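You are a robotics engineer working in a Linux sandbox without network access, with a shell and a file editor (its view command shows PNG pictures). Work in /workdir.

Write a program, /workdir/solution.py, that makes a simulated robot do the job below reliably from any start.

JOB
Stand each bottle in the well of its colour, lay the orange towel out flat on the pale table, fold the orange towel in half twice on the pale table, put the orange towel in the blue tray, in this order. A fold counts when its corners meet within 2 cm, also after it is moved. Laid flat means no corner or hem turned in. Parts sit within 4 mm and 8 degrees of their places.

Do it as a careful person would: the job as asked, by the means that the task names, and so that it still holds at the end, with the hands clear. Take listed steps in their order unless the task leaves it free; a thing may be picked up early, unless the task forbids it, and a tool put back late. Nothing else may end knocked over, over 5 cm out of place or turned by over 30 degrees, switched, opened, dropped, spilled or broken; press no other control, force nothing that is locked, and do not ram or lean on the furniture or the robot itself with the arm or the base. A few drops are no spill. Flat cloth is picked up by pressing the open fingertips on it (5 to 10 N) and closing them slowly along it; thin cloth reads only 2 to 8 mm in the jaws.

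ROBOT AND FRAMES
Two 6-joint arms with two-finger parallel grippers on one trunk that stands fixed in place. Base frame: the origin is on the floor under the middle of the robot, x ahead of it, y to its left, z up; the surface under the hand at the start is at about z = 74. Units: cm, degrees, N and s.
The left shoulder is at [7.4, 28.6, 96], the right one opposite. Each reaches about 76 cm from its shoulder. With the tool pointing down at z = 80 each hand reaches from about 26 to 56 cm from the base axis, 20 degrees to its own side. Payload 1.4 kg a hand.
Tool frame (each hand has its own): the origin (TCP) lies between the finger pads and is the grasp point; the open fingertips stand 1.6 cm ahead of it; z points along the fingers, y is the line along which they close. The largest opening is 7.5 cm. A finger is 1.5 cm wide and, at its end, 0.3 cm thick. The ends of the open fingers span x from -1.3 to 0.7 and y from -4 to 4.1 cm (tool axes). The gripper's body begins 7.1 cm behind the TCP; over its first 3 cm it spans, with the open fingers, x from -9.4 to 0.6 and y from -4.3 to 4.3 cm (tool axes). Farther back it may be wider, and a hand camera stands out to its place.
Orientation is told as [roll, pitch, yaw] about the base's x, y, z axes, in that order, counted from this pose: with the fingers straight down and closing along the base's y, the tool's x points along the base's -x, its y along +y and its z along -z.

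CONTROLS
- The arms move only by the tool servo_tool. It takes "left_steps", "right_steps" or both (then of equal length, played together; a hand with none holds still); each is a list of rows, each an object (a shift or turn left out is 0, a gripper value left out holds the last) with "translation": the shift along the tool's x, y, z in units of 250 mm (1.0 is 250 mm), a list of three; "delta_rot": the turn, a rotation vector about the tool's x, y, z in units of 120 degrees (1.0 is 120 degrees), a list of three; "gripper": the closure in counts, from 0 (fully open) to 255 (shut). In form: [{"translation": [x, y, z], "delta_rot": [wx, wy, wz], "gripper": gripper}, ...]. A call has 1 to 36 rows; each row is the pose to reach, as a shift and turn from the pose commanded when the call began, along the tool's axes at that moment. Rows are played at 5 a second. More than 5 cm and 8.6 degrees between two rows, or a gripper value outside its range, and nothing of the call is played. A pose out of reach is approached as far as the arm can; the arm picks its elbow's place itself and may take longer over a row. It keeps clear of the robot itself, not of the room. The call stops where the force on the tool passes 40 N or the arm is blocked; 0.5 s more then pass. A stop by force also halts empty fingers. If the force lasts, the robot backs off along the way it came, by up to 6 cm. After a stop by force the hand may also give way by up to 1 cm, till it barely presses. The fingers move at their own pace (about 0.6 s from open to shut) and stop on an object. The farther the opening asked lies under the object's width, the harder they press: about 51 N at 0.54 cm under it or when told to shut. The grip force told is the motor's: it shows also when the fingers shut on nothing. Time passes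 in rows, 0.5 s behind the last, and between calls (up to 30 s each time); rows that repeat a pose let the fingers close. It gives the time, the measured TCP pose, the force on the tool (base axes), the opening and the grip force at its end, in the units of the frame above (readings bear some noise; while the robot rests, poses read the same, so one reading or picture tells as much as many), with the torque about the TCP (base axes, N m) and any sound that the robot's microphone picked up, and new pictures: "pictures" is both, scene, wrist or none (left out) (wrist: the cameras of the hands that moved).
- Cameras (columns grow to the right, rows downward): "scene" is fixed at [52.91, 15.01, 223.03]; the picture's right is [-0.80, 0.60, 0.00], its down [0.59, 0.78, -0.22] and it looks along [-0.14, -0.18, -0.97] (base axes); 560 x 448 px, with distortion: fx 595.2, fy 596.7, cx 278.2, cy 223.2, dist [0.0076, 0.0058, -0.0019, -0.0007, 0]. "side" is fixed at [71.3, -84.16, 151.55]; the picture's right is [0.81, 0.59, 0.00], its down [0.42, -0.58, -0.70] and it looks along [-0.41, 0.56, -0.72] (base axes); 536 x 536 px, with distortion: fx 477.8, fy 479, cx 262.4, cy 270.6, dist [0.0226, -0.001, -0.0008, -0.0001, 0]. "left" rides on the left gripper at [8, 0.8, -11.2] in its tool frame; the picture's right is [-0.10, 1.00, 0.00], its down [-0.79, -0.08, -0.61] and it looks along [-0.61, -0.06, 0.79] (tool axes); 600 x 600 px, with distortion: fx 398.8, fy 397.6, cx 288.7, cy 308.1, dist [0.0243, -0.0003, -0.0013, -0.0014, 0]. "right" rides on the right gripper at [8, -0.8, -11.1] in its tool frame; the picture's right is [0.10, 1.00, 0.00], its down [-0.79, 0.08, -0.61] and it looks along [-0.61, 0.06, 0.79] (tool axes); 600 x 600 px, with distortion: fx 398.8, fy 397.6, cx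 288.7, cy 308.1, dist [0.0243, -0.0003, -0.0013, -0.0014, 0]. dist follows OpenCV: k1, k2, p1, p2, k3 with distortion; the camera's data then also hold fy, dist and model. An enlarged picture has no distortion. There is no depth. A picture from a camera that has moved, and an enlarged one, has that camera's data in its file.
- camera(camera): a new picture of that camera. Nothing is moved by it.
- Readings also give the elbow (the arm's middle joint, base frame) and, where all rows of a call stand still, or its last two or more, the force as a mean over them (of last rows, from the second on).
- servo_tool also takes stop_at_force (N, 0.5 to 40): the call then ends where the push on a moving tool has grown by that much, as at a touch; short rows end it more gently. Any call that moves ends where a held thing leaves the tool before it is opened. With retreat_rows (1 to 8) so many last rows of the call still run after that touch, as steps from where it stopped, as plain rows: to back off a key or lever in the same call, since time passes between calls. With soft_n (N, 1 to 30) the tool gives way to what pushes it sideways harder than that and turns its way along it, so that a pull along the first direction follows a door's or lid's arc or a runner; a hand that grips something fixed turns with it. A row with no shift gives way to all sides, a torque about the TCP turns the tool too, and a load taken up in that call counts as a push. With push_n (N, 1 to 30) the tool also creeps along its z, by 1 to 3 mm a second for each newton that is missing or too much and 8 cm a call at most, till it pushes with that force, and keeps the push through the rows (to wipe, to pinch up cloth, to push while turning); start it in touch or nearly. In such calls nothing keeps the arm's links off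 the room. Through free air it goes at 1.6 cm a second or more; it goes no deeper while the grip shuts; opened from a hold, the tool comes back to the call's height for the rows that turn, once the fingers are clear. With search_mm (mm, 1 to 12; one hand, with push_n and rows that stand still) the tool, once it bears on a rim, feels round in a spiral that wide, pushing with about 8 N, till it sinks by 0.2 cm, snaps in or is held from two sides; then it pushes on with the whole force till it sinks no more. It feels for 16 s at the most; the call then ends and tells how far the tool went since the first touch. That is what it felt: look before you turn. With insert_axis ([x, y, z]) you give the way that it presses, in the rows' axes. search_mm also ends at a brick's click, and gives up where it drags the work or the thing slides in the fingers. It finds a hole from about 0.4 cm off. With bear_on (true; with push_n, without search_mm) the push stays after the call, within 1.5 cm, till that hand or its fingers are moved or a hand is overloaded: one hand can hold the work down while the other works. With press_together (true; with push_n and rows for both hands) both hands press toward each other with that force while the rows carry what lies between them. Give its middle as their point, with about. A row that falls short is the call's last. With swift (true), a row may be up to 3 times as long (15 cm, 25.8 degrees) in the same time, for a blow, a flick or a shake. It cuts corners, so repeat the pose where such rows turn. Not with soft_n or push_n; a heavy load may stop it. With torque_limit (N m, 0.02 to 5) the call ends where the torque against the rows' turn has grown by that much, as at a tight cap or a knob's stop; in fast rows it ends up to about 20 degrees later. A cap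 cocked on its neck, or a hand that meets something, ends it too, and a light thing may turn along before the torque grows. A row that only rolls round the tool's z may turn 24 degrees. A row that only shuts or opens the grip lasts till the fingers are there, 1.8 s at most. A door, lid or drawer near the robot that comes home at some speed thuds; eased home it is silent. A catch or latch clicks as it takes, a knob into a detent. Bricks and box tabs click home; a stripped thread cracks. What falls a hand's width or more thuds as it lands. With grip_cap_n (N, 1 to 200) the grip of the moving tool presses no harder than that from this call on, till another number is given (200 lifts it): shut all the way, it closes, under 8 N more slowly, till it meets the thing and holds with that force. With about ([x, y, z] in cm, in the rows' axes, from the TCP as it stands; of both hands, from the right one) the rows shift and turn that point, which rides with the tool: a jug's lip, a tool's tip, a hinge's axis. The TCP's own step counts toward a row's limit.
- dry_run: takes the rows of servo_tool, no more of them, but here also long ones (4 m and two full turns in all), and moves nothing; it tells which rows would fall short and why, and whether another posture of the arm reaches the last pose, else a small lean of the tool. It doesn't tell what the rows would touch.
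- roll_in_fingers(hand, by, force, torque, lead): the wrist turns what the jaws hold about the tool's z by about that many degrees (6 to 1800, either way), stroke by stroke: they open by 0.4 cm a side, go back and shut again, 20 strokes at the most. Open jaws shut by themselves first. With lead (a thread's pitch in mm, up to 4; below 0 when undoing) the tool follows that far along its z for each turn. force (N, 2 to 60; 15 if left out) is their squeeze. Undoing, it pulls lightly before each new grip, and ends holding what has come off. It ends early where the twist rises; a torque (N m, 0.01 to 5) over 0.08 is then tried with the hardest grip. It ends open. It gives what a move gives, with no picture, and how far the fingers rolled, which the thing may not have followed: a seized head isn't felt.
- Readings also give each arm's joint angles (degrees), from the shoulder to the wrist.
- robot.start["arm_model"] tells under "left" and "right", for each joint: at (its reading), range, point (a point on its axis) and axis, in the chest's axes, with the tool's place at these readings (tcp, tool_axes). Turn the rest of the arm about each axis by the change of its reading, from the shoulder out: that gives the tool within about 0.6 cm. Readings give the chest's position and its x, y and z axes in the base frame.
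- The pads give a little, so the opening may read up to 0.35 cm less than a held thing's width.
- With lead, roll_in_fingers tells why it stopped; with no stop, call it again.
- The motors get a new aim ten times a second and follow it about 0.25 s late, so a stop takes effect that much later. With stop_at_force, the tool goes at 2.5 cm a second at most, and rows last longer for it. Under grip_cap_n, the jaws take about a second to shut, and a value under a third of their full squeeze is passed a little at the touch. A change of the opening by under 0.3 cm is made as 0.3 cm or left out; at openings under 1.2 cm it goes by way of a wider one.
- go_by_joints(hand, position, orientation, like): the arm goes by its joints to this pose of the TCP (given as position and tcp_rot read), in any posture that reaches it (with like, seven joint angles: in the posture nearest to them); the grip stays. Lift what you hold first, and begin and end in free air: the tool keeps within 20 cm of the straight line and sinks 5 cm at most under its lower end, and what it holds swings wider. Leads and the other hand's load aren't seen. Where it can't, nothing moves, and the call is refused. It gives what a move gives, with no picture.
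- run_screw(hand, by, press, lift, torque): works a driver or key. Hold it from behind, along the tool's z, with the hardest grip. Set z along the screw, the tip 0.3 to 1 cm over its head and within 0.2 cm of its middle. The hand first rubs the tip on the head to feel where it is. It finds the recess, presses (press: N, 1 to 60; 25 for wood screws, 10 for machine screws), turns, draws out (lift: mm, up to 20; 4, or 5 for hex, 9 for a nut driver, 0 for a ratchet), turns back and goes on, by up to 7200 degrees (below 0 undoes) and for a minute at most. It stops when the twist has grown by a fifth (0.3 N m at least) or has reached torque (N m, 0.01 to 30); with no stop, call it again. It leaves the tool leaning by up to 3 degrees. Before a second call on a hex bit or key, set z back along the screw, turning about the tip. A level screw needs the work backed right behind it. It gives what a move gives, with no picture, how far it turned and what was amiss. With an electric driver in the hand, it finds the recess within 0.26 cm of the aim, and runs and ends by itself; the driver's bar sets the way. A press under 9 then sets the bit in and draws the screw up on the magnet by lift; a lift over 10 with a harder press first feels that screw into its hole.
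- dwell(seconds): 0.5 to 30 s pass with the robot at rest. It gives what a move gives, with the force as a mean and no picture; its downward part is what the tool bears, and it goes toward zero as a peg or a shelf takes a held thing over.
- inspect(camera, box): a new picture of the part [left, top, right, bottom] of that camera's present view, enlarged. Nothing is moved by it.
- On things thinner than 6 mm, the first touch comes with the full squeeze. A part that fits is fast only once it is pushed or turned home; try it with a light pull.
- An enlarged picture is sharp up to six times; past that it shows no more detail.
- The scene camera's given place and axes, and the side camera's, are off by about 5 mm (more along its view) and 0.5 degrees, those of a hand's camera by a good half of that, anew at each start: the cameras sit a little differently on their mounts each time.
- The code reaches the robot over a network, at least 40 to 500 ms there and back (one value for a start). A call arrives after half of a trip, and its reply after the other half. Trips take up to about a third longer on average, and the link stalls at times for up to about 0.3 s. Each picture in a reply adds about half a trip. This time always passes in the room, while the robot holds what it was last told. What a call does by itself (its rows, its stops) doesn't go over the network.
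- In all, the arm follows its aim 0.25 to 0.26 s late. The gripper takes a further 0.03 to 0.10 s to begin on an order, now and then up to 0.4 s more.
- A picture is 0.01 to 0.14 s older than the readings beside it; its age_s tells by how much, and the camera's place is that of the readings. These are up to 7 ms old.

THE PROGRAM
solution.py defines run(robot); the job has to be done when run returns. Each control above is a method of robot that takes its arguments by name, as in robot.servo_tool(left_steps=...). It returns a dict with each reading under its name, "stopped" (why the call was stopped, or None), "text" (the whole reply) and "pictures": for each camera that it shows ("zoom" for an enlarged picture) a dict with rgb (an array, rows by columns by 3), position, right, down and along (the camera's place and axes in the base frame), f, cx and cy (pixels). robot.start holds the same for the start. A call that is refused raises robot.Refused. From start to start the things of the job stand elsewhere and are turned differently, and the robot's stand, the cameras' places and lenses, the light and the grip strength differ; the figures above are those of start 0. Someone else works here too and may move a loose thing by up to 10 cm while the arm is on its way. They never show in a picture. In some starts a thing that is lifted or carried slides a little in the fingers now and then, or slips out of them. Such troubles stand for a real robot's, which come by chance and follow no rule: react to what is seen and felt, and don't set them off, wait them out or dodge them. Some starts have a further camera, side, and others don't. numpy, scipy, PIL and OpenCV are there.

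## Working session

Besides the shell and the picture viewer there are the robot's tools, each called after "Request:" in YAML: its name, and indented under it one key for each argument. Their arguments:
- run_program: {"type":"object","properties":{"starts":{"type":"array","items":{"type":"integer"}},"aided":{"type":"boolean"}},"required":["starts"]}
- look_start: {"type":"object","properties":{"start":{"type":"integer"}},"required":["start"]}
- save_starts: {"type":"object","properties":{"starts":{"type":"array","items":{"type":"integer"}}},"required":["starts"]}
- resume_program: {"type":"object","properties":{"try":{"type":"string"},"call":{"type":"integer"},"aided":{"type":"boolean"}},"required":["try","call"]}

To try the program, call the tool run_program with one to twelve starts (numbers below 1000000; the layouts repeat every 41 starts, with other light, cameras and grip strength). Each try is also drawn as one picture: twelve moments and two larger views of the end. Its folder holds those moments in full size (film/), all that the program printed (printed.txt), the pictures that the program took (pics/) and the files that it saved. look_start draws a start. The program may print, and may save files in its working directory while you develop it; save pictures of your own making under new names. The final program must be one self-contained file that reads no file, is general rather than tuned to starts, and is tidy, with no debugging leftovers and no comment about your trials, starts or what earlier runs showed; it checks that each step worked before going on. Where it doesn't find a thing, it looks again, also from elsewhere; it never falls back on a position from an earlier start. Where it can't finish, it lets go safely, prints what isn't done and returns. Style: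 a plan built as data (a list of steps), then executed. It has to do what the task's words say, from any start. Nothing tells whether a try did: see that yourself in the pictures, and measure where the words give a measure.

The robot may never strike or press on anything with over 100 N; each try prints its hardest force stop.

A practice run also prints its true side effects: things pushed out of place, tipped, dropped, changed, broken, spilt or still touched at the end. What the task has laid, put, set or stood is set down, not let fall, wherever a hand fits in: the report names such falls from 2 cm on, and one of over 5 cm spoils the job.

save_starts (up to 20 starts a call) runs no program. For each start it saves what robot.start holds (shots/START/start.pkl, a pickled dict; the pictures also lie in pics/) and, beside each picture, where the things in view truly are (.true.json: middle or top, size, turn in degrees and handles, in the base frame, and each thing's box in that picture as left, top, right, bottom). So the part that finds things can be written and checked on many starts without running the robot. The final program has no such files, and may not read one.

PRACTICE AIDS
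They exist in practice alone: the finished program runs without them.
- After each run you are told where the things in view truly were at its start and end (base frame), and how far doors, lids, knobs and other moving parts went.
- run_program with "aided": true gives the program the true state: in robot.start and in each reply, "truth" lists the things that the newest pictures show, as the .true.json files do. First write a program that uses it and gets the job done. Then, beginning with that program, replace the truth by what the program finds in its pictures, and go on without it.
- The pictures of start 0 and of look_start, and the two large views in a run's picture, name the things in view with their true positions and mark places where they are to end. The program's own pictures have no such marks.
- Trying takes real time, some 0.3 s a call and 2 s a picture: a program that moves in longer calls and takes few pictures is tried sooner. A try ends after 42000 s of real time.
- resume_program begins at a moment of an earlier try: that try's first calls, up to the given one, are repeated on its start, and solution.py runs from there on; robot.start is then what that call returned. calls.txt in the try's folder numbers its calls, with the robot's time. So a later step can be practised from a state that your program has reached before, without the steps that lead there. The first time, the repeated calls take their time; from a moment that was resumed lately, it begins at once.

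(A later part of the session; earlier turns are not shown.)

```bash
cd /workdir && sed -n 275,284p runs/081_start20/calls.txt | cut -c1-600; ls runs/081_start20/film runs/081_start20/pics | head -30; python3 - <<'E'
import sys; sys.path.insert(0,'/workdir/dev')
from v import views
from sol import *
for v in views('081_start20'):
    if 270<=v.n<=345: print(v.n,v.name,inverse('left',v.tools['left']),v.tools['left'].p)
E
grep -c "" runs/081_start20/log.txt; awk '/^\[(29[4-9]|30[0-9]|31[0-9]|32[0-9]) /' runs/081_start20/log.txt | grep -v "mv r" | cut -c1-330 | head -40
```

```text
275 456.8 s servo_tool
276 458.8 s servo_tool
277 460.6 s servo_tool
278 464.4 s servo_tool
279 465.6 s servo_tool
280 466.8 s servo_tool
281 467.9 s servo_tool
282 469.3 s servo_tool
283 470.2 s servo_tool
284 471.2 s servo_tool
runs/081_start20/film:
00_0s.png
01_37s.png
02_91s.png
03_136s.png
04_215s.png
05_277s.png
06_407s.png
07_537s.png
08_661s.png
09_772s.png
10_950s.png
11_1018s.png

runs/081_start20/pics:
000_left.json
000_left.png
000_right.json
000_right.png
000_scene.json
000_scene.png
000_side.json
000_side.png
003_zoom.json
003_zoom.png
004_zoom.json
004_zoom.png
005_zoom.json
005_zoom.png
006_zoom.json
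274 scene [-62.75  23.17  80.97  68.82   0.17 -25.54] [24.5  -1.66 95.77]
1069
[294 482s]    mv l tip [50.18  4.07 82.58] err [ 0.34 -0.29 -0.13] 0.14 F [ 2.9 -2.1  1.2] w 5.02   ['left hand out of reach, approached as far as the arm can: row 1 (row 1: joint 3, 4 at its end (1 is at the shoulder); short by 0.6 cm and 0.0 degrees)', 'stops so far: 5, the hardest at 74 N']
[295 482s]    mv l tip [50.18  4.07 82.58] err [ 2.96 -3.18 -5.34] 0.1 F [ 2.9 -2.5  1.6] w 5.02   ['left hand out of reach, approached as far as the arm can: row 1 (row 1: joint 3, 4 at its end (1 is at the shoulder); short by 3.4 cm and 0.0 degrees)', 'stops so far: 5, the hardest at 74 N']
[296 483s]    mv l tip [50.11  4.11 82.67] err [ 2.89 -3.13 -5.26] 0.06 F [ 3.1 -1.7  1.4] w 5.02   ['left hand out of reach, approached as far as the arm can: row 1 (row 1: joint 3, 4 at its end (1 is at the shoulder); short by 3.5 cm and 0.0 degrees)', 'stops so far: 5, the hardest at 74 N']
[297 484s]    mv l tip [50.12  4.1  82.69] err [ 0.38 -0.35  0.06] 0.09 F [ 2.6 -2.7  0.7] w 5.02   ['left hand out of reach, approached as far as the arm can: row 1 (row 1: joint 3, 4 at its end (1 is at the shoulder); short by 0.5 cm and 0.0 degrees)', 'stops so far: 5, the hardest at 74 N']
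[298 485s]    mv l tip [50.05  4.2  82.58] err [ 2.9  -3.08 -5.36] 0.38 F [-1.4  1.4 -2.2] w 5.02   ['left hand out of reach, approached as far as the arm can: row 1 (row 1: joint 3, 4 at its end (1 is at the shoulder); short by 3.5 cm and 0.0 degrees)', 'stops so far: 5, the hardest at 74 N']
[299 486s]    mv l tip [50.07  4.28 82.55] err [ 2.92 -3.01 -5.39] 0.51 F [-2.1  2.8 -3.1] w 5.02   ['left hand out of reach, approached as far as the arm can: row 1 (row 1: joint 3, 4 at its end (1 is at the shoulder); short by 3.5 cm and 0.0 degrees)', 'stops so far: 5, the hardest at 74 N']
[300 487s]    mv l tip [50.01  4.04 82.78] err [ 43.18  -1.71 -15.17] 30.01 F [-1.5  2.7 -1.5] w 5.02   ['left hand out of reach, approached as far as the arm can: row 1 (row 1: joint 3, 4 at its end (1 is at the shoulder); short by 2.7 cm and 2.0 degrees)', 'stops so far: 5, the hardest at 74 N']
[300 487s] TROUBLE out of reach 
[302 489s]    mv l tip [50.    4.03 82.77] err [ 0.46 -0.44  0.03] 0.09 F [-2.4  1.7 -2. ] w 5.02   ['left hand out of reach, approached as far as the arm can: row 1 (row 1: joint 3, 4 at its end (1 is at the shoulder); short by 0.5 cm and 0.0 degrees)', 'stops so far: 5, the hardest at 74 N']
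[303 490s]    mv l tip [50.    4.03 82.77] err [ 2.95 -3.17 -5.15] 0.09 F [-2.   1.4 -1. ] w 5.02   ['left hand out of reach, approached as far as the arm can: row 1 (row 1: joint 3, 4 at its end (1 is at the shoulder); short by 3.1 cm and 0.0 degrees)', 'stops so far: 5, the hardest at 74 N']
[304 491s]    mv l tip [50.01  4.03 82.86] err [ 2.96 -3.17 -5.06] 0.16 F [-1.7  1.5 -2. ] w 5.02   ['left hand out of reach, approached as far as the arm can: row 1 (row 1: joint 3, 4 at its end (1 is at the shoulder); short by 3.2 cm and 0.0 degrees)', 'stops so far: 5, the hardest at 74 N']
[305 492s]    mv l tip [50.    4.03 82.79] err [ 0.45 -0.42 -0.03] 0.06 F [-1.8  2.1 -1.8] w 5.02   ['left hand out of reach, approached as far as the arm can: row 1 (row 1: joint 3, 4 at its end (1 is at the shoulder); short by 0.7 cm and 0.0 degrees)', 'stops so far: 5, the hardest at 74 N']
[306 493s]    mv l tip [50.    4.03 82.79] err [ 6.01 -3.21 -5.05] 0.26 F [-1.7  2.7 -2.6] w 5.02   ['left hand out of reach, approached as far as the arm can: row 1 (row 1: joint 3, 4 at its end (1 is at the shoulder); short by 4.2 cm and 0.0 degrees)', 'stops so far: 5, the hardest at 74 N']
[307 494s]    mv l tip [50.    4.03 82.79] err [ 6.01 -3.21 -5.05] 0.26 F [-2.2  2.7 -1.5] w 5.02   ['left hand out of reach, approached as far as the arm can: row 1 (row 1: joint 3, 4 at its end (1 is at the shoulder); short by 4.3 cm and 0.0 degrees)', 'stops so far: 5, the hardest at 74 N']
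[308 495s]    mv l tip [50.01  3.57 83.1 ] err [ 43.13  -2.17 -14.81] 29.75 F [ 1.3 -1.5  1.5] w 5.02   ['left hand out of reach, approached as far as the arm can: row 1 (row 1: joint 3, 4 at its end (1 is at the shoulder); short by 2.8 cm and 2.0 degrees)', 'stops so far: 5, the hardest at 74 N']
[308 495s] TROUBLE out of reach 
[308 495s] STEP fold the towel in half 2
[308 495s] in reach 1 4.94
[308 495s] take corners 4.94 {'left': (np.float64(-88.0), array([ 0.06, -0.1 , -0.99])), 'right': (np.float64(-88.0), array([ 0.04,  0.21, -0.98]))}
[309 496s]    mv l tip [50.02  3.09 83.48] err [25.78  4.63 -5.37] 22.5 F [ 2.8 -3.5  2.7] w 6.2   ['left hand out of reach, approached as far as the arm can: row 1 (row 1: joint 3, 4 at its end (1 is at the shoulder); short by 1.9 cm and 2.0 degrees)', 'stops so far: 5, the hardest at 74 N']
[310 497s]    mv l tip [49.57  2.98 83.47] err [25.32  4.52 -5.41] 22.48 F [-0.2  1.   0.4] w 6.2   ['left hand out of reach, approached as far as the arm can: row 1 (row 1: joint 3, 4 at its end (1 is at the shoulder); short by 4.3 cm and 3.0 degrees)', 'stops so far: 5, the hardest at 74 N']
[312 500s]    mv l tip [49.36  2.7  83.47] err [25.1   4.25 -5.4 ] 21.8 F [-0.8  0.6 -1.3] w 6.2   ['left hand out of reach, approached as far as the arm can: row 1 (row 1: joint 3, 4 at its end (1 is at the shoulder); short by 4.0 cm and 3.0 degrees)', 'stops so far: 5, the hardest at 74 N']
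[314 503s]    mv l tip [49.28  2.64 83.52] err [25.02  4.19 -5.35] 21.8 F [ 3.2 -1.2  2.3] w 6.2   ['left hand out of reach, approached as far as the arm can: row 1 (row 1: joint 3, 4 at its end (1 is at the shoulder); short by 4.4 cm and 4.0 degrees)', 'stops so far: 5, the hardest at 74 N']
[315 504s]    mv l tip [49.15  2.79 83.27] err [-0.49 -1.15  0.19] 0.98 F [-3.2  3.6 -2.8] w 6.2   ['left hand out of reach, approached as far as the arm can: row 1 (row 1: joint 3, 4 at its end (1 is at the shoulder); short by 0.4 cm and 0.0 degrees)', 'stops so far: 5, the hardest at 74 N']
[316 506s] TROUBLE out of reach 
[318 509s]    mv l tip [49.09  2.88 83.08] err [ 0.36 -0.3  -0.15] 0.36 F [-2.2  3.1 -0.4] w 5.02   ['left hand out of reach, approached as far as the arm can: row 1 (row 1: joint 3, 4 at its end (1 is at the shoulder); short by 0.5 cm and 0.0 degrees)', 'stops so far: 5, the hardest at 74 N']
[319 510s]    mv l tip [49.18  2.82 83.07] err [ 3.03 -3.23 -4.84] 0.3 F [ 1.1  0.2 -0.5] w 5.02   ['left hand out of reach, approached as far as the arm can: row 1 (row 1: joint 3, 4 at its end (1 is at the shoulder); short by 3.3 cm and 0.0 degrees)', 'stops so far: 5, the hardest at 74 N']
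[320 511s]    mv l tip [49.15  2.85 83.2 ] err [ 3.   -3.2  -4.72] 0.3 F [-2.4  2.9 -2.6] w 5.02   ['left hand out of reach, approached as far as the arm can: row 1 (row 1: joint 3, 4 at its end (1 is at the shoulder); short by 3.3 cm and 0.0 degrees)', 'stops so far: 5, the hardest at 74 N']
[321 512s]    mv l tip [49.24  2.8  83.24] err [ 0.52 -0.45  0.1 ] 0.23 F [-1.4  2.  -1.2] w 5.02   ['left hand out of reach, approached as far as the arm can: row 1 (row 1: joint 3, 4 at its end (1 is at the shoulder); short by 0.6 cm and 0.0 degrees)', 'stops so far: 5, the hardest at 74 N']
[322 513s]    mv l tip [49.24  2.8  83.25] err [ 2.94 -3.16 -4.68] 0.09 F [-1.4  2.7 -1.8] w 5.02   ['left hand out of reach, approached as far as the arm can: row 1 (row 1: joint 3, 4 at its end (1 is at the shoulder); short by 3.2 cm and 0.0 degrees)', 'stops so far: 5, the hardest at 74 N']
[323 514s]    mv l tip [49.5   2.56 83.55] err [ 3.17 -3.4  -4.32] 1.38 F [ 3.9 -3.   1.6] w 5.02   ['left hand out of reach, approached as far as the arm can: row 1 (row 1: joint 3, 4 at its end (1 is at the shoulder); short by 3.2 cm and 0.0 degrees)', 'stops so far: 5, the hardest at 74 N']
[324 515s]    mv l tip [49.19  2.6  83.51] err [ 42.25  -3.12 -14.4 ] 28.7 F [-2.4  3.6 -2.4] w 5.02   ['left hand out of reach, approached as far as the arm can: row 1 (row 1: joint 3, 4 at its end (1 is at the shoulder); short by 2.7 cm and 1.0 degrees)', 'stops so far: 5, the hardest at 74 N']
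[324 515s] TROUBLE out of reach 
[326 517s]    mv l tip [49.15  2.64 83.4 ] err [ 0.39 -0.37 -0.07] 0.19 F [-0.6  1.3 -1.2] w 5.02   ['left hand out of reach, approached as far as the arm can: row 1 (row 1: joint 3, 4 at its end (1 is at the shoulder); short by 0.6 cm and 0.0 degrees)', 'stops so far: 5, the hardest at 74 N']
[327 518s]    mv l tip [49.15  2.64 83.41] err [ 2.94 -3.16 -4.51] 0.18 F [-2.1  2.2 -0.1] w 5.02   ['left hand out of reach, approached as far as the arm can: row 1 (row 1: joint 3, 4 at its end (1 is at the shoulder); short by 2.9 cm and 0.0 degrees)', 'stops so far: 5, the hardest at 74 N']
[328 519s]    mv l tip [49.14  2.56 83.51] err [ 2.92 -3.24 -4.41] 0.18 F [-1.2  1.9 -2.1] w 5.02   ['left hand out of reach, approached as far as the arm can: row 1 (row 1: joint 3, 4 at its end (1 is at the shoulder); short by 3.0 cm and 0.0 degrees)', 'stops so far: 5, the hardest at 74 N']
[329 520s]    mv l tip [49.16  2.58 83.51] err [ 0.51 -0.45  0.05] 0.09 F [ 0.2 -0.5 -0.6] w 5.02   ['left hand out of reach, approached as far as the arm can: row 1 (row 1: joint 3, 4 at its end (1 is at the shoulder); short by 0.8 cm and 0.0 degrees)', 'stops so far: 5, the hardest at 74 N']
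```

View /workdir/runs/081_start20/film.png

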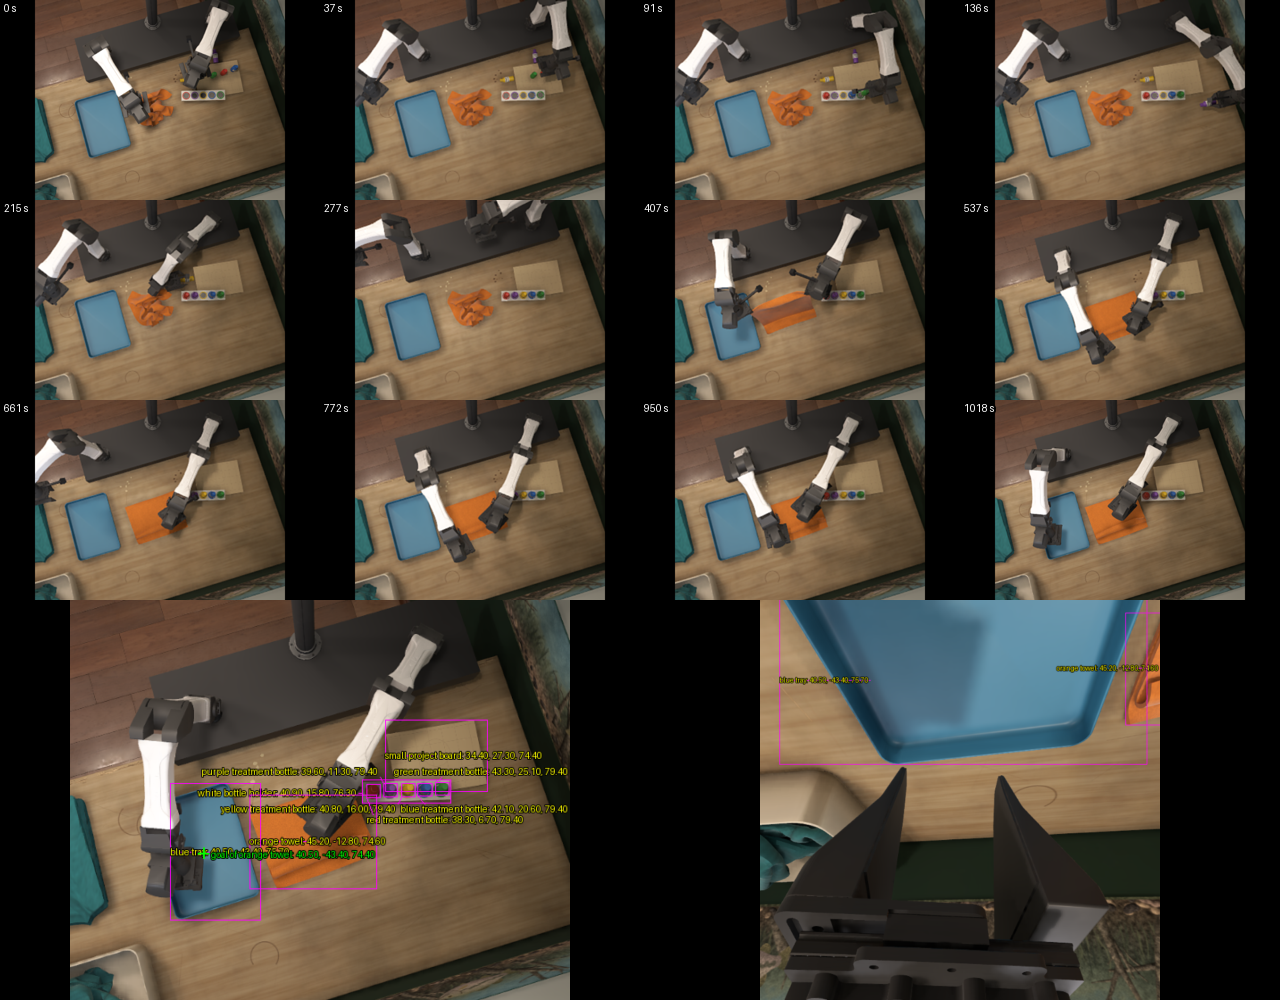

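```bash
cd /workdir && python3 - <<'E'
import sys; sys.path.insert(0,'/workdir/dev')
from v import views
from common import montage
from sol import *
ims=[];L=[]
for v in views('081_start18'):
    if v.n in (24,82,76,84):
        t=v.truth['green treatment bottle'];c=v.pixel(np.array(t['centre'])).astype(int);r=60 if v.name=='scene' else 200
        c=np.clip(c,r,np.array(v.rgb.shape[1::-1])-r)
        crop=lambda im:cv2.resize(im[c[1]-r:c[1]+r,c[0]-r:c[0]+r],(400,400),interpolation=cv2.INTER_NEAREST)
        im=v.rgb.copy();m=coloured(v,'green');im[m]=(255,0,255)
        ims+=[crop(v.rgb),crop(im)];L+=[v.n,v.n]
montage(ims,4,'/workdir/viz/a.jpg',L,330)
E
```

```text
(no output)
```

View /workdir/viz/a.jpg

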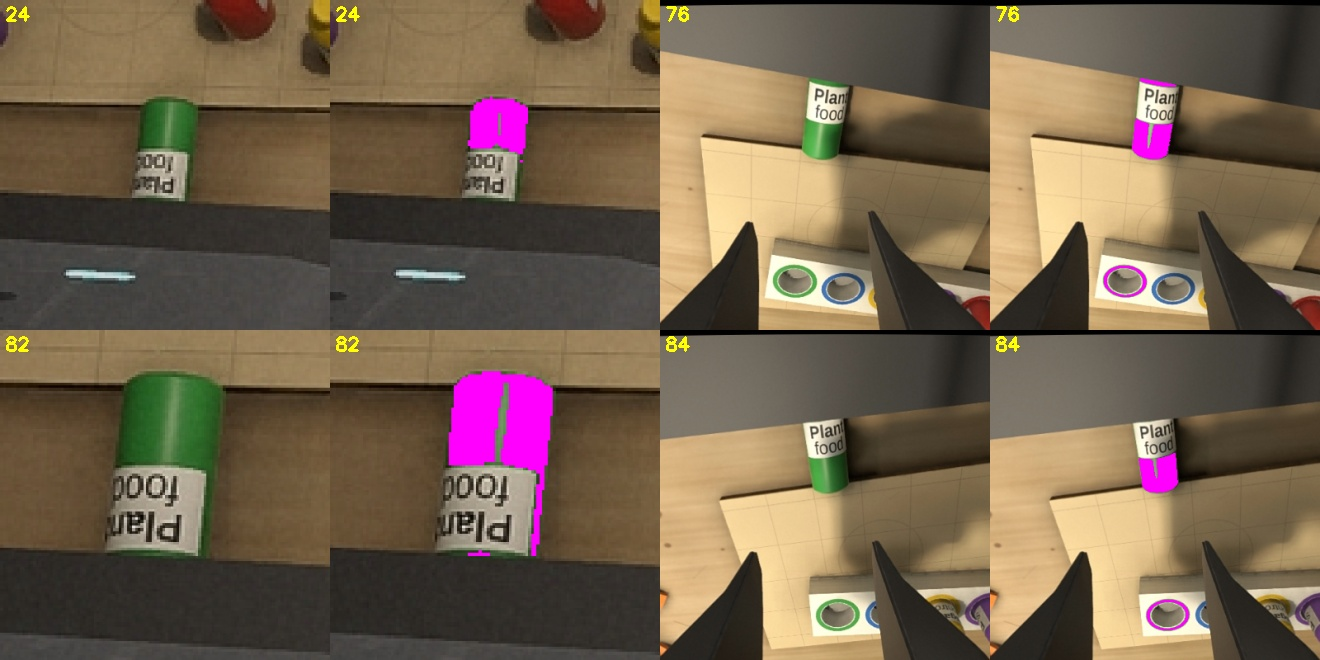

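```bash
cd /workdir && python3 dev/h7.py 081 | cut -c1-250; grep -n "force on the tool passed\|blocked" runs/081_start*/log.txt runs/080_start*/log.txt | grep -v start20 | grep -v "stop_at_force" | cut -c1-260
```

```text
081_start0 173 178 red treatment bottle [39.3 12.9 79.4 16. ] -> [39.8 13.1 89.2 16. ]
081_start0 189 194 green treatment bottle [ 38.9  32.   79.4 161. ] -> [ 38.5  31.5  89.3 161. ]
081_start0 332 340 blue tray [ 32.7 -45.9  75.7 -67. ] -> [ 28.8 -13.   75.7 178. ]
081_start0 382 390 blue tray [ 28.8 -13.   75.7 178. ] -> [ 33.  -48.8  75.7 -69. ]
081_start14 120 127 blue tray [ 36.6 -40.   75.7 -95. ] -> [ 36.5 -46.2  75.7 -95. ]
081_start15 350 358 blue tray [ 34.3 -48.1  75.7 -88. ] -> [  26.1   -8.2   75.7 -180. ]
081_start15 396 404 blue tray [  26.1   -8.2   75.7 -180. ] -> [ 33.4 -47.4  75.7 -91. ]
081_start16 307 315 blue tray [ 44.2 -51.7  75.7 -94. ] -> [ 30.7  -9.3  75.7 180. ]
081_start16 335 343 blue tray [ 30.7  -9.3  75.7 180. ] -> [ 43.1 -51.6  75.7 -96. ]
081_start17 457 465 blue tray [  36.3  -46.2   75.7 -106. ] -> [ 25.7  -7.4  75.7 175. ]
081_start17 490 498 blue tray [ 25.7  -7.4  75.7 175. ] -> [ 38.7 -51.3  75.7 163. ]
081_start18 530 538 blue tray [ 40.9 -53.8  75.7 -99. ] -> [ 28.7 -18.3  75.7 175. ]
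081_start18 577 585 blue tray [ 28.7 -18.3  75.7 175. ] -> [  40.1  -53.5   75.7 -101. ]
081_start19 309 317 blue tray [  43.2  -41.8   75.7 -107. ] -> [  26.3  -11.8   75.7 -174. ]
081_start19 337 345 blue tray [  26.3  -11.8   75.7 -174. ] -> [  42.4  -41.4   75.7 -109. ]
081_start20 78 83 red treatment bottle [  38.4    6.5   79.4 -172. ] -> [  38.     6.6   88.3 -173. ]
081_start20 139 144 blue treatment bottle [42.1 20.6 79.4 65. ] -> [41.7 20.  89.4 62. ]
081_start20 197 205 blue tray [ 39.7 -42.5  75.7 -90. ] -> [ 39.7 -48.3  75.7 -90. ]
081_start20 643 665 blue tray [ 39.7 -48.3  75.7 -90. ] -> [ 40.5 -43.4  75.7 -89. ]
081_start21 201 206 green treatment bottle [ 39.7  43.   79.4 117. ] -> [ 40.3  43.4  89.2 118. ]
081_start21 253 258 purple treatment bottle [ 42.9  29.1  79.4 175. ] -> [ 43.6  29.5  89.3 176. ]
081_start21 431 439 blue tray [ 35.7 -43.8  75.7 -78. ] -> [  30.   -14.8   75.7 -179. ]
081_start21 478 486 blue tray [  30.   -14.8   75.7 -179. ] -> [ 35.6 -43.2  75.7 -80. ]
081_start21 638 646 blue tray [ 35.6 -43.2  75.7 -80. ] -> [  29.6  -16.3   75.7 -178. ]
081_start21 666 674 blue tray [  29.6  -16.3   75.7 -178. ] -> [ 35.2 -43.2  75.7 -80. ]
081_start22 680 688 blue tray [  44.6  -51.5   75.7 -110. ] -> [  30.3  -12.3   75.7 -176. ]
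081_start8 141 149 blue tray [ 39.1 -41.8  75.7 -73. ] -> [ 41.7 -50.8  75.7 -73. ]
081_start8 299 307 blue tray [ 41.7 -50.8  75.7 -73. ] -> [  30.3  -22.4   75.7 -178. ]
081_start8 329 337 blue tray [  30.3  -22.4   75.7 -178. ] -> [ 40.5 -51.4  75.7 -74. ]
081_start8 503 511 blue tray [ 40.5 -51.4  75.7 -74. ] -> [  30.6  -20.3   75.7 -174. ]
081_start8 532 540 blue tray [  30.6  -20.3   75.7 -174. ] -> [ 38.  -41.5  75.7 -76. ]
runs/081_start17/log.txt:468:[301 534s]    mv r tip [ 25.06 -16.56  74.13] err [-2.99 -0.15 -0.32] 0.22 F [-0.1 -4.  10.3] w 6.17 {'push_n': 6, 'insert_axis': [-0.3085934973239106, -0.05233595624294385, 0.9497531263931352]} stopped in row 5 (right hand): the f
runs/081_start17/log.txt:740:[424 824s]    mv r tip [ 25.02 -16.2   74.15] err [-3.09  0.   -0.31] 0.23 F [-0.2 -2.9  7.9] w 6.19 {'push_n': 6, 'insert_axis': [-0.30859349732391056, -0.052335956242943835, 0.949753126393135]} stopped in row 5 (right hand): the 
runs/081_start17/log.txt:1240:[661 1342s]    mv r tip [ 24.58 -16.51  74.32] err [-2.79  0.11  0.44] 1.85 F [ 0.4 -0.4  1.4] w 4.19 {'push_n': 6, 'insert_axis': [-0.49384417029756883, -0.15643446504023087, 0.8553631939770864]} stopped in row 10 (right hand): t
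runs/081_start19/log.txt:457:[276 453s]    mv r tip [ 24.84 -15.31  74.38] err [-2.9   0.01 -0.09] 0.82 F [-0.2 -1.6  4.2] w 6.16 {'push_n': 6, 'insert_axis': [-0.30859349732391056, -0.052335956242943835, 0.949753126393135]} stopped in row 4 (right hand): the 
runs/080_start10/log.txt:386:[248 430s]    mv r tip [ 24.48 -20.42  74.22] err [-3.24  0.02 -0.22] 0.64 F [ 0.2 -3.5  7.9] w 6.23 {'push_n': 6, 'insert_axis': [-0.3085934973239105, -0.05233595624294383, 0.9497531263931349]} stopped in row 5 (right hand): the f
```

```bash
cd /workdir && grep -A2 "TOWEL area" runs/081_start23/log.txt | grep -v "^--" | grep -v TRUE | cut -c1-200 | head -16; python3 dev/s2.py 4 330 081_start23:220:300 -- scene
```

```text
[166 262s] TOWEL area 332.27 at [ 44.64 -17.6 ] -4.2 sides [22.54 13.87 20.72 10.45] ragged 5.12 flaws [31.9, 0.5, 3.2, 79.7, 6.9, 1.4, 6.6, 54.7, 3.1, 7.4, 34.6, 49.6, 14.5, 4.9]
[166 262s] TOP 0.2 [9.53 0.48] [9.78 6.98] [0.89 0.18] [2.39 7.18] 1 inf
[206 376s] TOWEL area 975.42 at [ 48.38 -23.87] -3.62 sides [29.12 31.35 29.7  34.24] ragged 0.82 flaws [0.0, 0.8, 0.6, 0.2]
[206 376s] TOP 0.83 [5.72 0.14] [ 5.8  -0.12] [0.07 0.05] [0.06 0.01] 1 inf
[224 424s] TOWEL area 1262.37 at [ 45.35 -20.54] -2.74 sides [28.86 42.15 29.07 42.04] ragged 1.33 flaws [0.1, 0.3, 0.3, 1.2]
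[224 424s] TOP 0.99 [-0.02  0.07] [0.1  0.07] [0.13 0.24] [0.11 0.02] 1 inf
[242 468s] TOWEL area 929.24 at [ 47.6  -21.61] -6.9 sides [29.02 30.79 29.66 32.13] ragged 1.15 flaws [0.3, 1.4, 0.4, 0.5]
[242 468s] TOP 0.82 [6.17 0.11] [5.9  0.24] [0.17 0.09] [0.15 0.11] 1 inf
[260 515s] TOWEL area 1215.85 at [ 42.99 -25.83] -8.63 sides [28.43 38.67 29.06 43.5 ] ragged 1.56 flaws [1.2, 0.4, 1.7, 0.6]
[260 515s] TOP 0.89 [0.21 0.3 ] [0.35 0.03] [ 4.41 -0.45] [4.71 0.74] 1 inf
[278 560s] TOWEL area 752.16 at [ 50.73 -25.38] 4.48 sides [29.13 22.89 30.62 26.74] ragged 0.84 flaws [0.5, 0.6, 40.8, 0.3, 28.5, 0.6]
[278 560s] TOP 0.7 [8.14 1.33] [ 4.57 -0.02] [0.08 0.17] [0.25 0.09] 1 inf
[296 607s] TOWEL area 1230.62 at [ 44.51 -22.19] -5.72 sides [28.52 40.62 28.9  40.97] ragged 1.18 flaws [0.7, 0.3, 0.6, 0.7]
[296 607s] TOP 0.83 [0.13 0.31] [0.06 0.15] [ 7.5 -0.6] [7.4  0.35] 1 inf
[314 651s] TOWEL area 1042.76 at [ 48.84 -22.1 ] -1.7 sides [29.09 35.73 28.89 32.56] ragged 1.51 flaws [0.3, 0.6, 1.4, 0.5]
[314 651s] TOP 0.72 [9.92 0.3 ] [ 9.78 -0.48] [0.15 0.28] [0.07 0.17] 1 inf
5
```

View /workdir/viz/a.jpg

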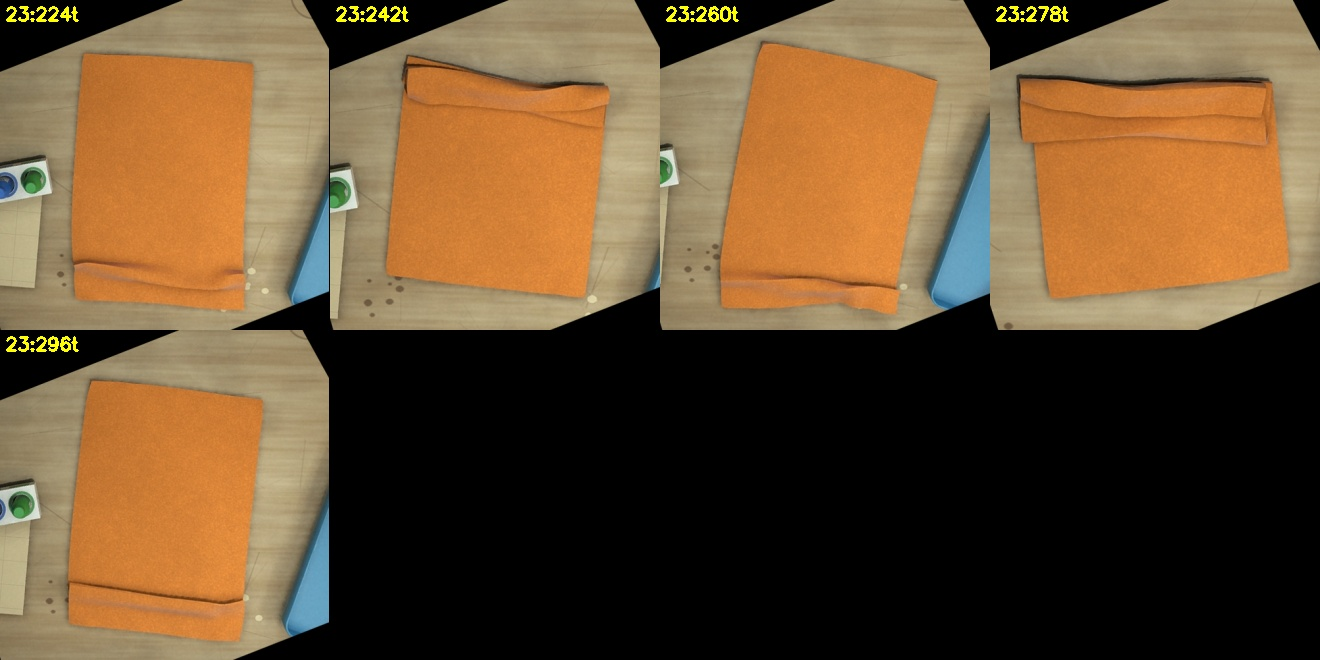

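```bash
cd /workdir && cat > dev/t2.py <<'E'
import sys,re,glob,numpy as np
np.set_printoptions(precision=1,suppress=True,linewidth=200)
def arr(s): return [np.array([float(x) for x in re.findall(r'-?\d+\.?\d*',a)]) for a in re.findall(r'array\(\[(.*?)\]\)',s)]
for r in sys.argv[1:]:
  for d in sorted(glob.glob(f'/workdir/runs/{r}_start*')):
    L=open(d+'/log.txt').read().split('\n')
    for i,l in enumerate(L):
        if 'LAID draw_out' in l:
            C=[arr(x) for x in L[max(i-30,0):i] if '  carry' in x][-9:]
            top,end=C[1],C[-1];m=lambda c:(c[0]+c[2])[:2]/2
            way=m(top)-m(end);u=way/np.linalg.norm(way)
            t=next(x for x in L[i:] if 'TOWEL area' in x);n=[float(x) for x in re.findall(r'-?\d+\.?\d*',t.split('TOWEL area')[1].split('flaws')[0])]
            ln=(n[5]+n[7])/2;c=np.array(n[1:3])
            print(d[-11:],'lane',m(end)-3.4*u,'%3.0f'%np.degrees(np.arctan2(u[1],u[0])),'reach %.1f'%(np.linalg.norm(way)+3.4),'len %.1f %.1f'%(n[5],n[7]),'near %.1f'%((c-m(end))@u-ln/2+3.4),'far-reach %.1f'%((c-m(top))@u+ln/2),'turn %.0f'%(n[3]-np.degrees(np.arctan2(u[1],u[0]))))
E
python3 dev/t2.py 080 081
```

```text
/080_start1 lane [ 23. -15.]   0 reach 49.0 len 44.9 45.4 near 0.9 far-reach -2.9 turn 0
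080_start10 lane [23.  -9.5]   0 reach 51.5 len 45.3 45.0 near 0.8 far-reach -5.6 turn -1
080_start11 lane [ 23.  -14.5]   0 reach 49.0 len 44.8 44.8 near 0.7 far-reach -3.5 turn 3
080_start12 lane [ 23.8 -12.5]  -4 reach 47.0 len 44.8 44.8 near 1.1 far-reach -1.1 turn -4
080_start13 lane [ 23. -12.]   0 reach 50.5 len 45.0 45.3 near 1.2 far-reach -4.2 turn 2
/080_start2 lane [ 24.6 -13.5]  -8 reach 43.5 len 43.0 43.1 near 0.9 far-reach 0.5 turn -1
/080_start2 lane [ 24.6 -13.5]  -8 reach 43.5 len 43.5 43.5 near 0.6 far-reach 0.6 turn -5
/080_start3 lane [ 23.8 -14.5]  -4 reach 46.0 len 41.5 41.6 near 0.7 far-reach -3.8 turn -1
/080_start3 lane [ 23.8 -14.5]  -4 reach 46.0 len 45.2 45.2 near 0.6 far-reach -0.2 turn 1
/080_start4 lane [ 23. -12.]   0 reach 50.5 len 44.8 45.4 near 0.6 far-reach -4.8 turn -2
/080_start5 lane [ 23. -15.]   0 reach 49.0 len 45.0 45.2 near 0.6 far-reach -3.3 turn -1
/080_start6 lane [23.8 -8. ]  -4 reach 49.0 len 44.8 45.2 near 1.5 far-reach -2.5 turn 1
/080_start7 lane [23. -5.]   0 reach 52.0 len 44.8 45.3 near 0.7 far-reach -6.3 turn 0
/081_start0 lane [ 23. -11.]   0 reach 51.0 len 45.1 45.1 near 0.9 far-reach -5.1 turn -1
081_start14 lane [ 23.8 -14. ]  -4 reach 46.5 len 45.0 45.2 near 0.8 far-reach -0.6 turn 1
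081_start14 lane [ 23.8 -14. ]  -4 reach 46.0 len 39.5 45.1 near 0.5 far-reach -3.2 turn -6
081_start14 lane [ 23.8 -14.5]  -4 reach 46.0 len 44.2 44.7 near 0.1 far-reach -1.5 turn -0
081_start15 lane [23. -5.]   0 reach 52.0 len 44.9 45.2 near 1.1 far-reach -5.9 turn 0
081_start16 lane [23. -7.]   0 reach 52.0 len 45.5 44.9 near 0.9 far-reach -5.9 turn 0
081_start17 lane [23. -5.]   0 reach 52.0 len 45.4 44.7 near 0.6 far-reach -6.4 turn 1
081_start17 lane [23. -5.]   0 reach 52.0 len 45.2 45.0 near 1.2 far-reach -5.7 turn -1
081_start17 lane [23. -5.]   0 reach 52.0 len 45.4 45.2 near 0.3 far-reach -6.4 turn -1
081_start18 lane [ 23.  -16.5]   0 reach 48.0 len 44.9 45.1 near 0.8 far-reach -2.1 turn -0
081_start19 lane [23. -4.]   0 reach 52.0 len 45.3 45.0 near 0.7 far-reach -6.1 turn -1
081_start20 lane [ 23. -15.]   0 reach 49.0 len 44.8 45.1 near 1.2 far-reach -2.9 turn 3
081_start21 lane [23.  -9.5]   0 reach 51.5 len 45.2 45.5 near 1.1 far-reach -5.0 turn 2
081_start21 lane [23.  -9.5]   0 reach 51.5 len 45.7 45.3 near 0.7 far-reach -5.3 turn -0
081_start22 lane [23. -5.]   0 reach 52.0 len 45.1 43.9 near 1.1 far-reach -6.5 turn -2
081_start22 lane [23. -5.]   0 reach 52.0 len 44.9 45.0 near 0.3 far-reach -6.8 turn 1
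081_start23 lane [ 23.8 -20.5]  -4 reach 42.5 len 42.1 42.0 near 0.4 far-reach 0.0 turn 1
081_start23 lane [ 23.8 -20.5]  -4 reach 42.5 len 38.7 43.5 near -1.0 far-reach -2.4 turn -5
081_start23 lane [ 23.8 -20.5]  -4 reach 42.5 len 40.6 41.0 near 0.4 far-reach -1.3 turn -2
081_start23 lane [ 23.8 -20.5]  -4 reach 42.5 len 41.0 39.8 near 1.0 far-reach -1.1 turn -1
081_start23 lane [ 23.8 -20.5]  -4 reach 42.5 len 39.0 39.7 near 0.3 far-reach -2.9 turn -2
081_start23 lane [ 23.8 -20.5]  -4 reach 42.5 len 41.6 42.0 near 0.9 far-reach 0.2 turn -4
081_start23 lane [ 23.8 -20.5]  -4 reach 42.5 len 43.8 44.4 near -1.8 far-reach -0.2 turn 0
081_start23 lane [ 23.8 -20.5]  -4 reach 42.5 len 36.9 40.1 near 0.5 far-reach -3.5 turn -4
081_start23 lane [ 23.8 -20.5]  -4 reach 42.5 len 41.0 42.4 near 1.0 far-reach 0.2 turn 3
/081_start8 lane [ 23.8 -19. ]   4 reach 49.0 len 44.8 45.0 near 1.4 far-reach -2.7 turn -4
/081_start8 lane [ 23.8 -19.5]   4 reach 48.5 len 45.1 45.0 near 0.8 far-reach -2.7 turn 0
```

```bash
cd /workdir && for s in 0 14 17 18 22; do grep -B14 "TROUBLE no tip" runs/081_start$s/log.txt | grep -E "tip (left|right)|TROUBLE|mv" | grep -v "mv" | cut -c1-150; done | head -70; grep -h "TROUBLE no tip" runs/081_start*/log.txt runs/080_start*/log.txt -H | cut -c1-60
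```

```text
[456 898s] TROUBLE no tip of the towel is in reach 
[339 653s] TROUBLE no tip of the towel is in reach 
[396 786s] TROUBLE no tip of the towel is in reach 
[550 1103s] TROUBLE no tip of the towel is in reach 
[427 1032s] TROUBLE no tip of the towel is in reach 
[206 348s] TROUBLE no tip of the towel is in reach 
[433 902s] TROUBLE no tip of the towel is in reach 
runs/081_start0/log.txt:[456 898s] TROUBLE no tip of the tow
runs/081_start14/log.txt:[339 653s] TROUBLE no tip of the to
runs/081_start14/log.txt:[396 786s] TROUBLE no tip of the to
runs/081_start17/log.txt:[550 1103s] TROUBLE no tip of the t
runs/081_start18/log.txt:[427 1032s] TROUBLE no tip of the t
runs/081_start22/log.txt:[206 348s] TROUBLE no tip of the to
runs/081_start22/log.txt:[433 902s] TROUBLE no tip of the to
runs/080_start12/log.txt:[236 414s] TROUBLE no tip of the to
```

```bash
cd /workdir && python3 dev/s2.py 4 330 081_start0:456:456 081_start14:339:339 081_start14:396:396 081_start17:550:550 081_start18:427:427 081_start22:206:206 081_start22:433:433 080_start12:236:236 081_start0:495:498 081_start14:435:438 081_start17:588:592 081_start22:243:247 -- scene; grep -B12 "TROUBLE no tip" runs/081_start14/log.txt | head -14 | cut -c1-200
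```

```text
8
[332 637s]   carry [('l', array([ 42.59,  -3.28, 112.5 ]), array([ -6., -14.,  -0.])), ('r', array([ 31.94, -26.6 ,  83.  ]), array([0., 0., 0.]))] 0.15
[333 641s]    mv l tip [ 42.54  -3.13 112.13] err [-0.05  0.16 -0.36] 1.38 F [-2.6  2.7 -2.6] w 0.23   
[333 641s]    mv r tip [ 31.69 -26.62  83.15] err [-0.23 -0.03  0.15] 0.98 F [ 0.   0.2 -0.7] w 0.31   
[333 641s]   carry [('l', array([ 50.57,  -3.84, 103.  ]), array([0., 0., 0.])), ('r', array([ 31.94, -26.6 ,  83.  ]), array([0., 0., 0.]))] 0.09
[333 641s]   carry [('l', array([57.56, -4.33, 92.  ]), array([0., 0., 0.])), ('r', array([ 31.94, -26.6 ,  83.  ]), array([0., 0., 0.]))] 0.04
[333 641s]   carry [('l', array([61.55, -4.61, 80.  ]), array([0., 0., 0.])), ('r', array([ 31.94, -26.6 ,  83.  ]), array([0., 0., 0.]))] 0.03
[334 645s]    mv l tip [61.66 -4.85 79.93] err [ 0.12 -0.23 -0.09] 0.5 F [-3.   1.2  1. ] w 0.23   
[334 645s]    mv r tip [ 31.7  -26.62  83.16] err [-0.22 -0.03  0.16] 0.98 F [ 0.5 -0.7 -0.1] w 0.31   
[335 647s]    mv l tip [63.02 -6.35 81.12] err [ 0.23 -0.02 -0.25] 0.35 F [-4.6  3.8  0.3] w 5.47   
[336 648s]    mv l tip [63.85 -6.34 84.51] err [-0.25 -0.05 -0.66] 0.71 F [-2.8  1.4  0.3] w 5.47   
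[337 649s]    mv l tip [61.29 -6.49 87.91] err [ 0.17 -0.17 -0.12] 1.3 F [ 0.4 -0.3  0.5] w 5.47   
[338 653s]    mv l tip [19.16  7.18 98.08] err [ 0.15 -0.29  0.04] 0.29 F [ 1.8 -2.5  2. ] w 5.47   
[339 653s] TROUBLE no tip of the towel is in reach 
--
```

View /workdir/viz/a.jpg

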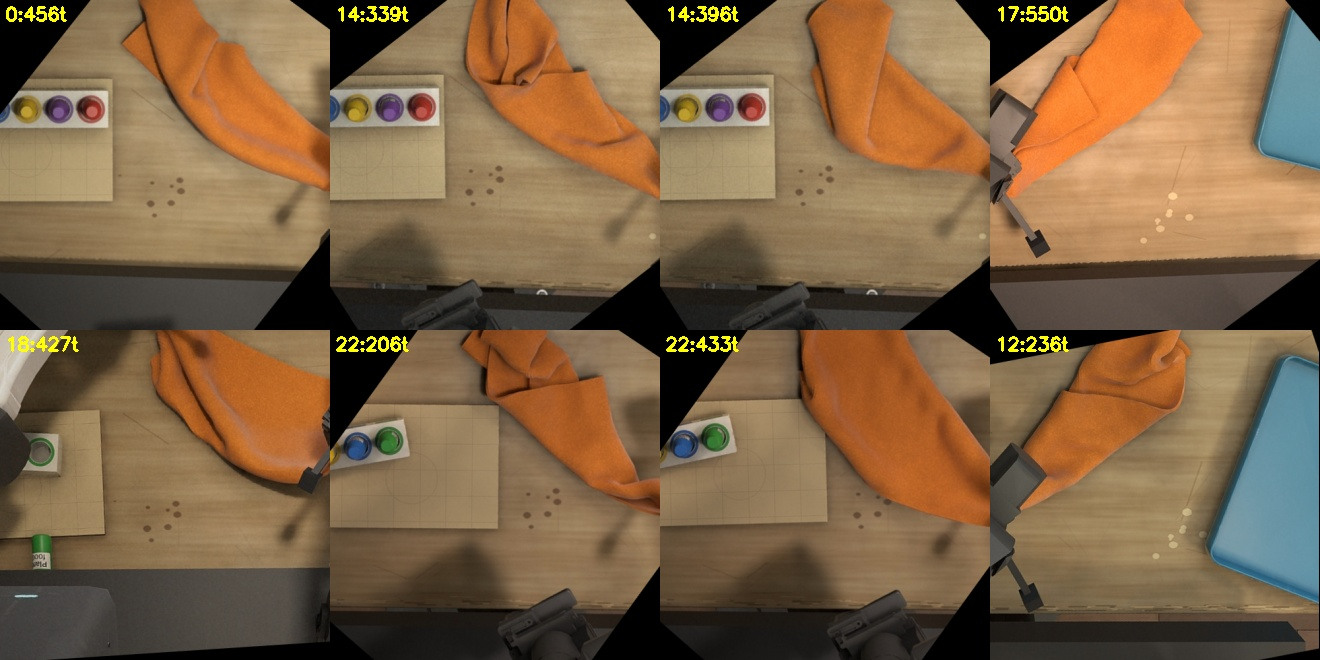

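```bash
cd /workdir && cat > dev/t3.py <<'E'
# strips from above with true corners: t3.py cols size run:n ...
import sys; sys.path.insert(0,'/workdir/dev')
from v import views
from common import montage
from sol import *
ims=[];L=[];cache={}
for a in sys.argv[3:]:
    run,n=a.split(':');V=cache.setdefault(run,views(run))
    v=[v for v in V if v.n<=int(n) and v.name=='scene'][-1];t=v.truth['orange towel'];c=np.array(t['own_corners'])
    o=find_towel(v,lambda p:np.zeros(len(p),bool),2.4);m=fit_sheet(o).pose.p
    g=Grid(m[:2]-[9,18],m[:2]+[9,18],0.05);im=np.ascontiguousarray(v.from_above(v.rgb,g,75.5))
    im=np.clip((im.astype(float)-im.mean())*1.5+im.mean()+10,0,255).astype(np.uint8)
    q=np.array(t['corners']);off=m-q.mean(0)
    for p in c: cv2.circle(im,tuple(int(x) for x in g.pixel(p+off)),5,(0,0,255) if p[2]<np.median(c[:,2]) else (0,255,0),2)
    ims.append(cv2.putText(np.ascontiguousarray(im[::-1,::-1]),a,(5,20),0,0.7,(255,255,0),2))
k=int(sys.argv[1]);w=int(sys.argv[2]);ims=[cv2.resize(i,(w,w//2),interpolation=cv2.INTER_AREA) for i in ims]
while len(ims)%k: ims.append(0*ims[0])
cv2.imwrite('/workdir/viz/a.jpg',np.vstack([np.hstack(ims[i:i+k]) for i in range(0,len(ims),k)])[...,::-1],[1,90])
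E
python3 dev/t3.py 3 480 081_start0:328 081_start0:359 081_start0:377 081_start21:428 081_start21:457 081_start21:474 081_start18:527 081_start18:557 081_start18:574 081_start19:306 081_start19:334 081_start19:346 081_start8:296 081_start8:325 081_start21:663 081_start15:347 081_start15:377 081_start15:393
```

```text
(no output)
```

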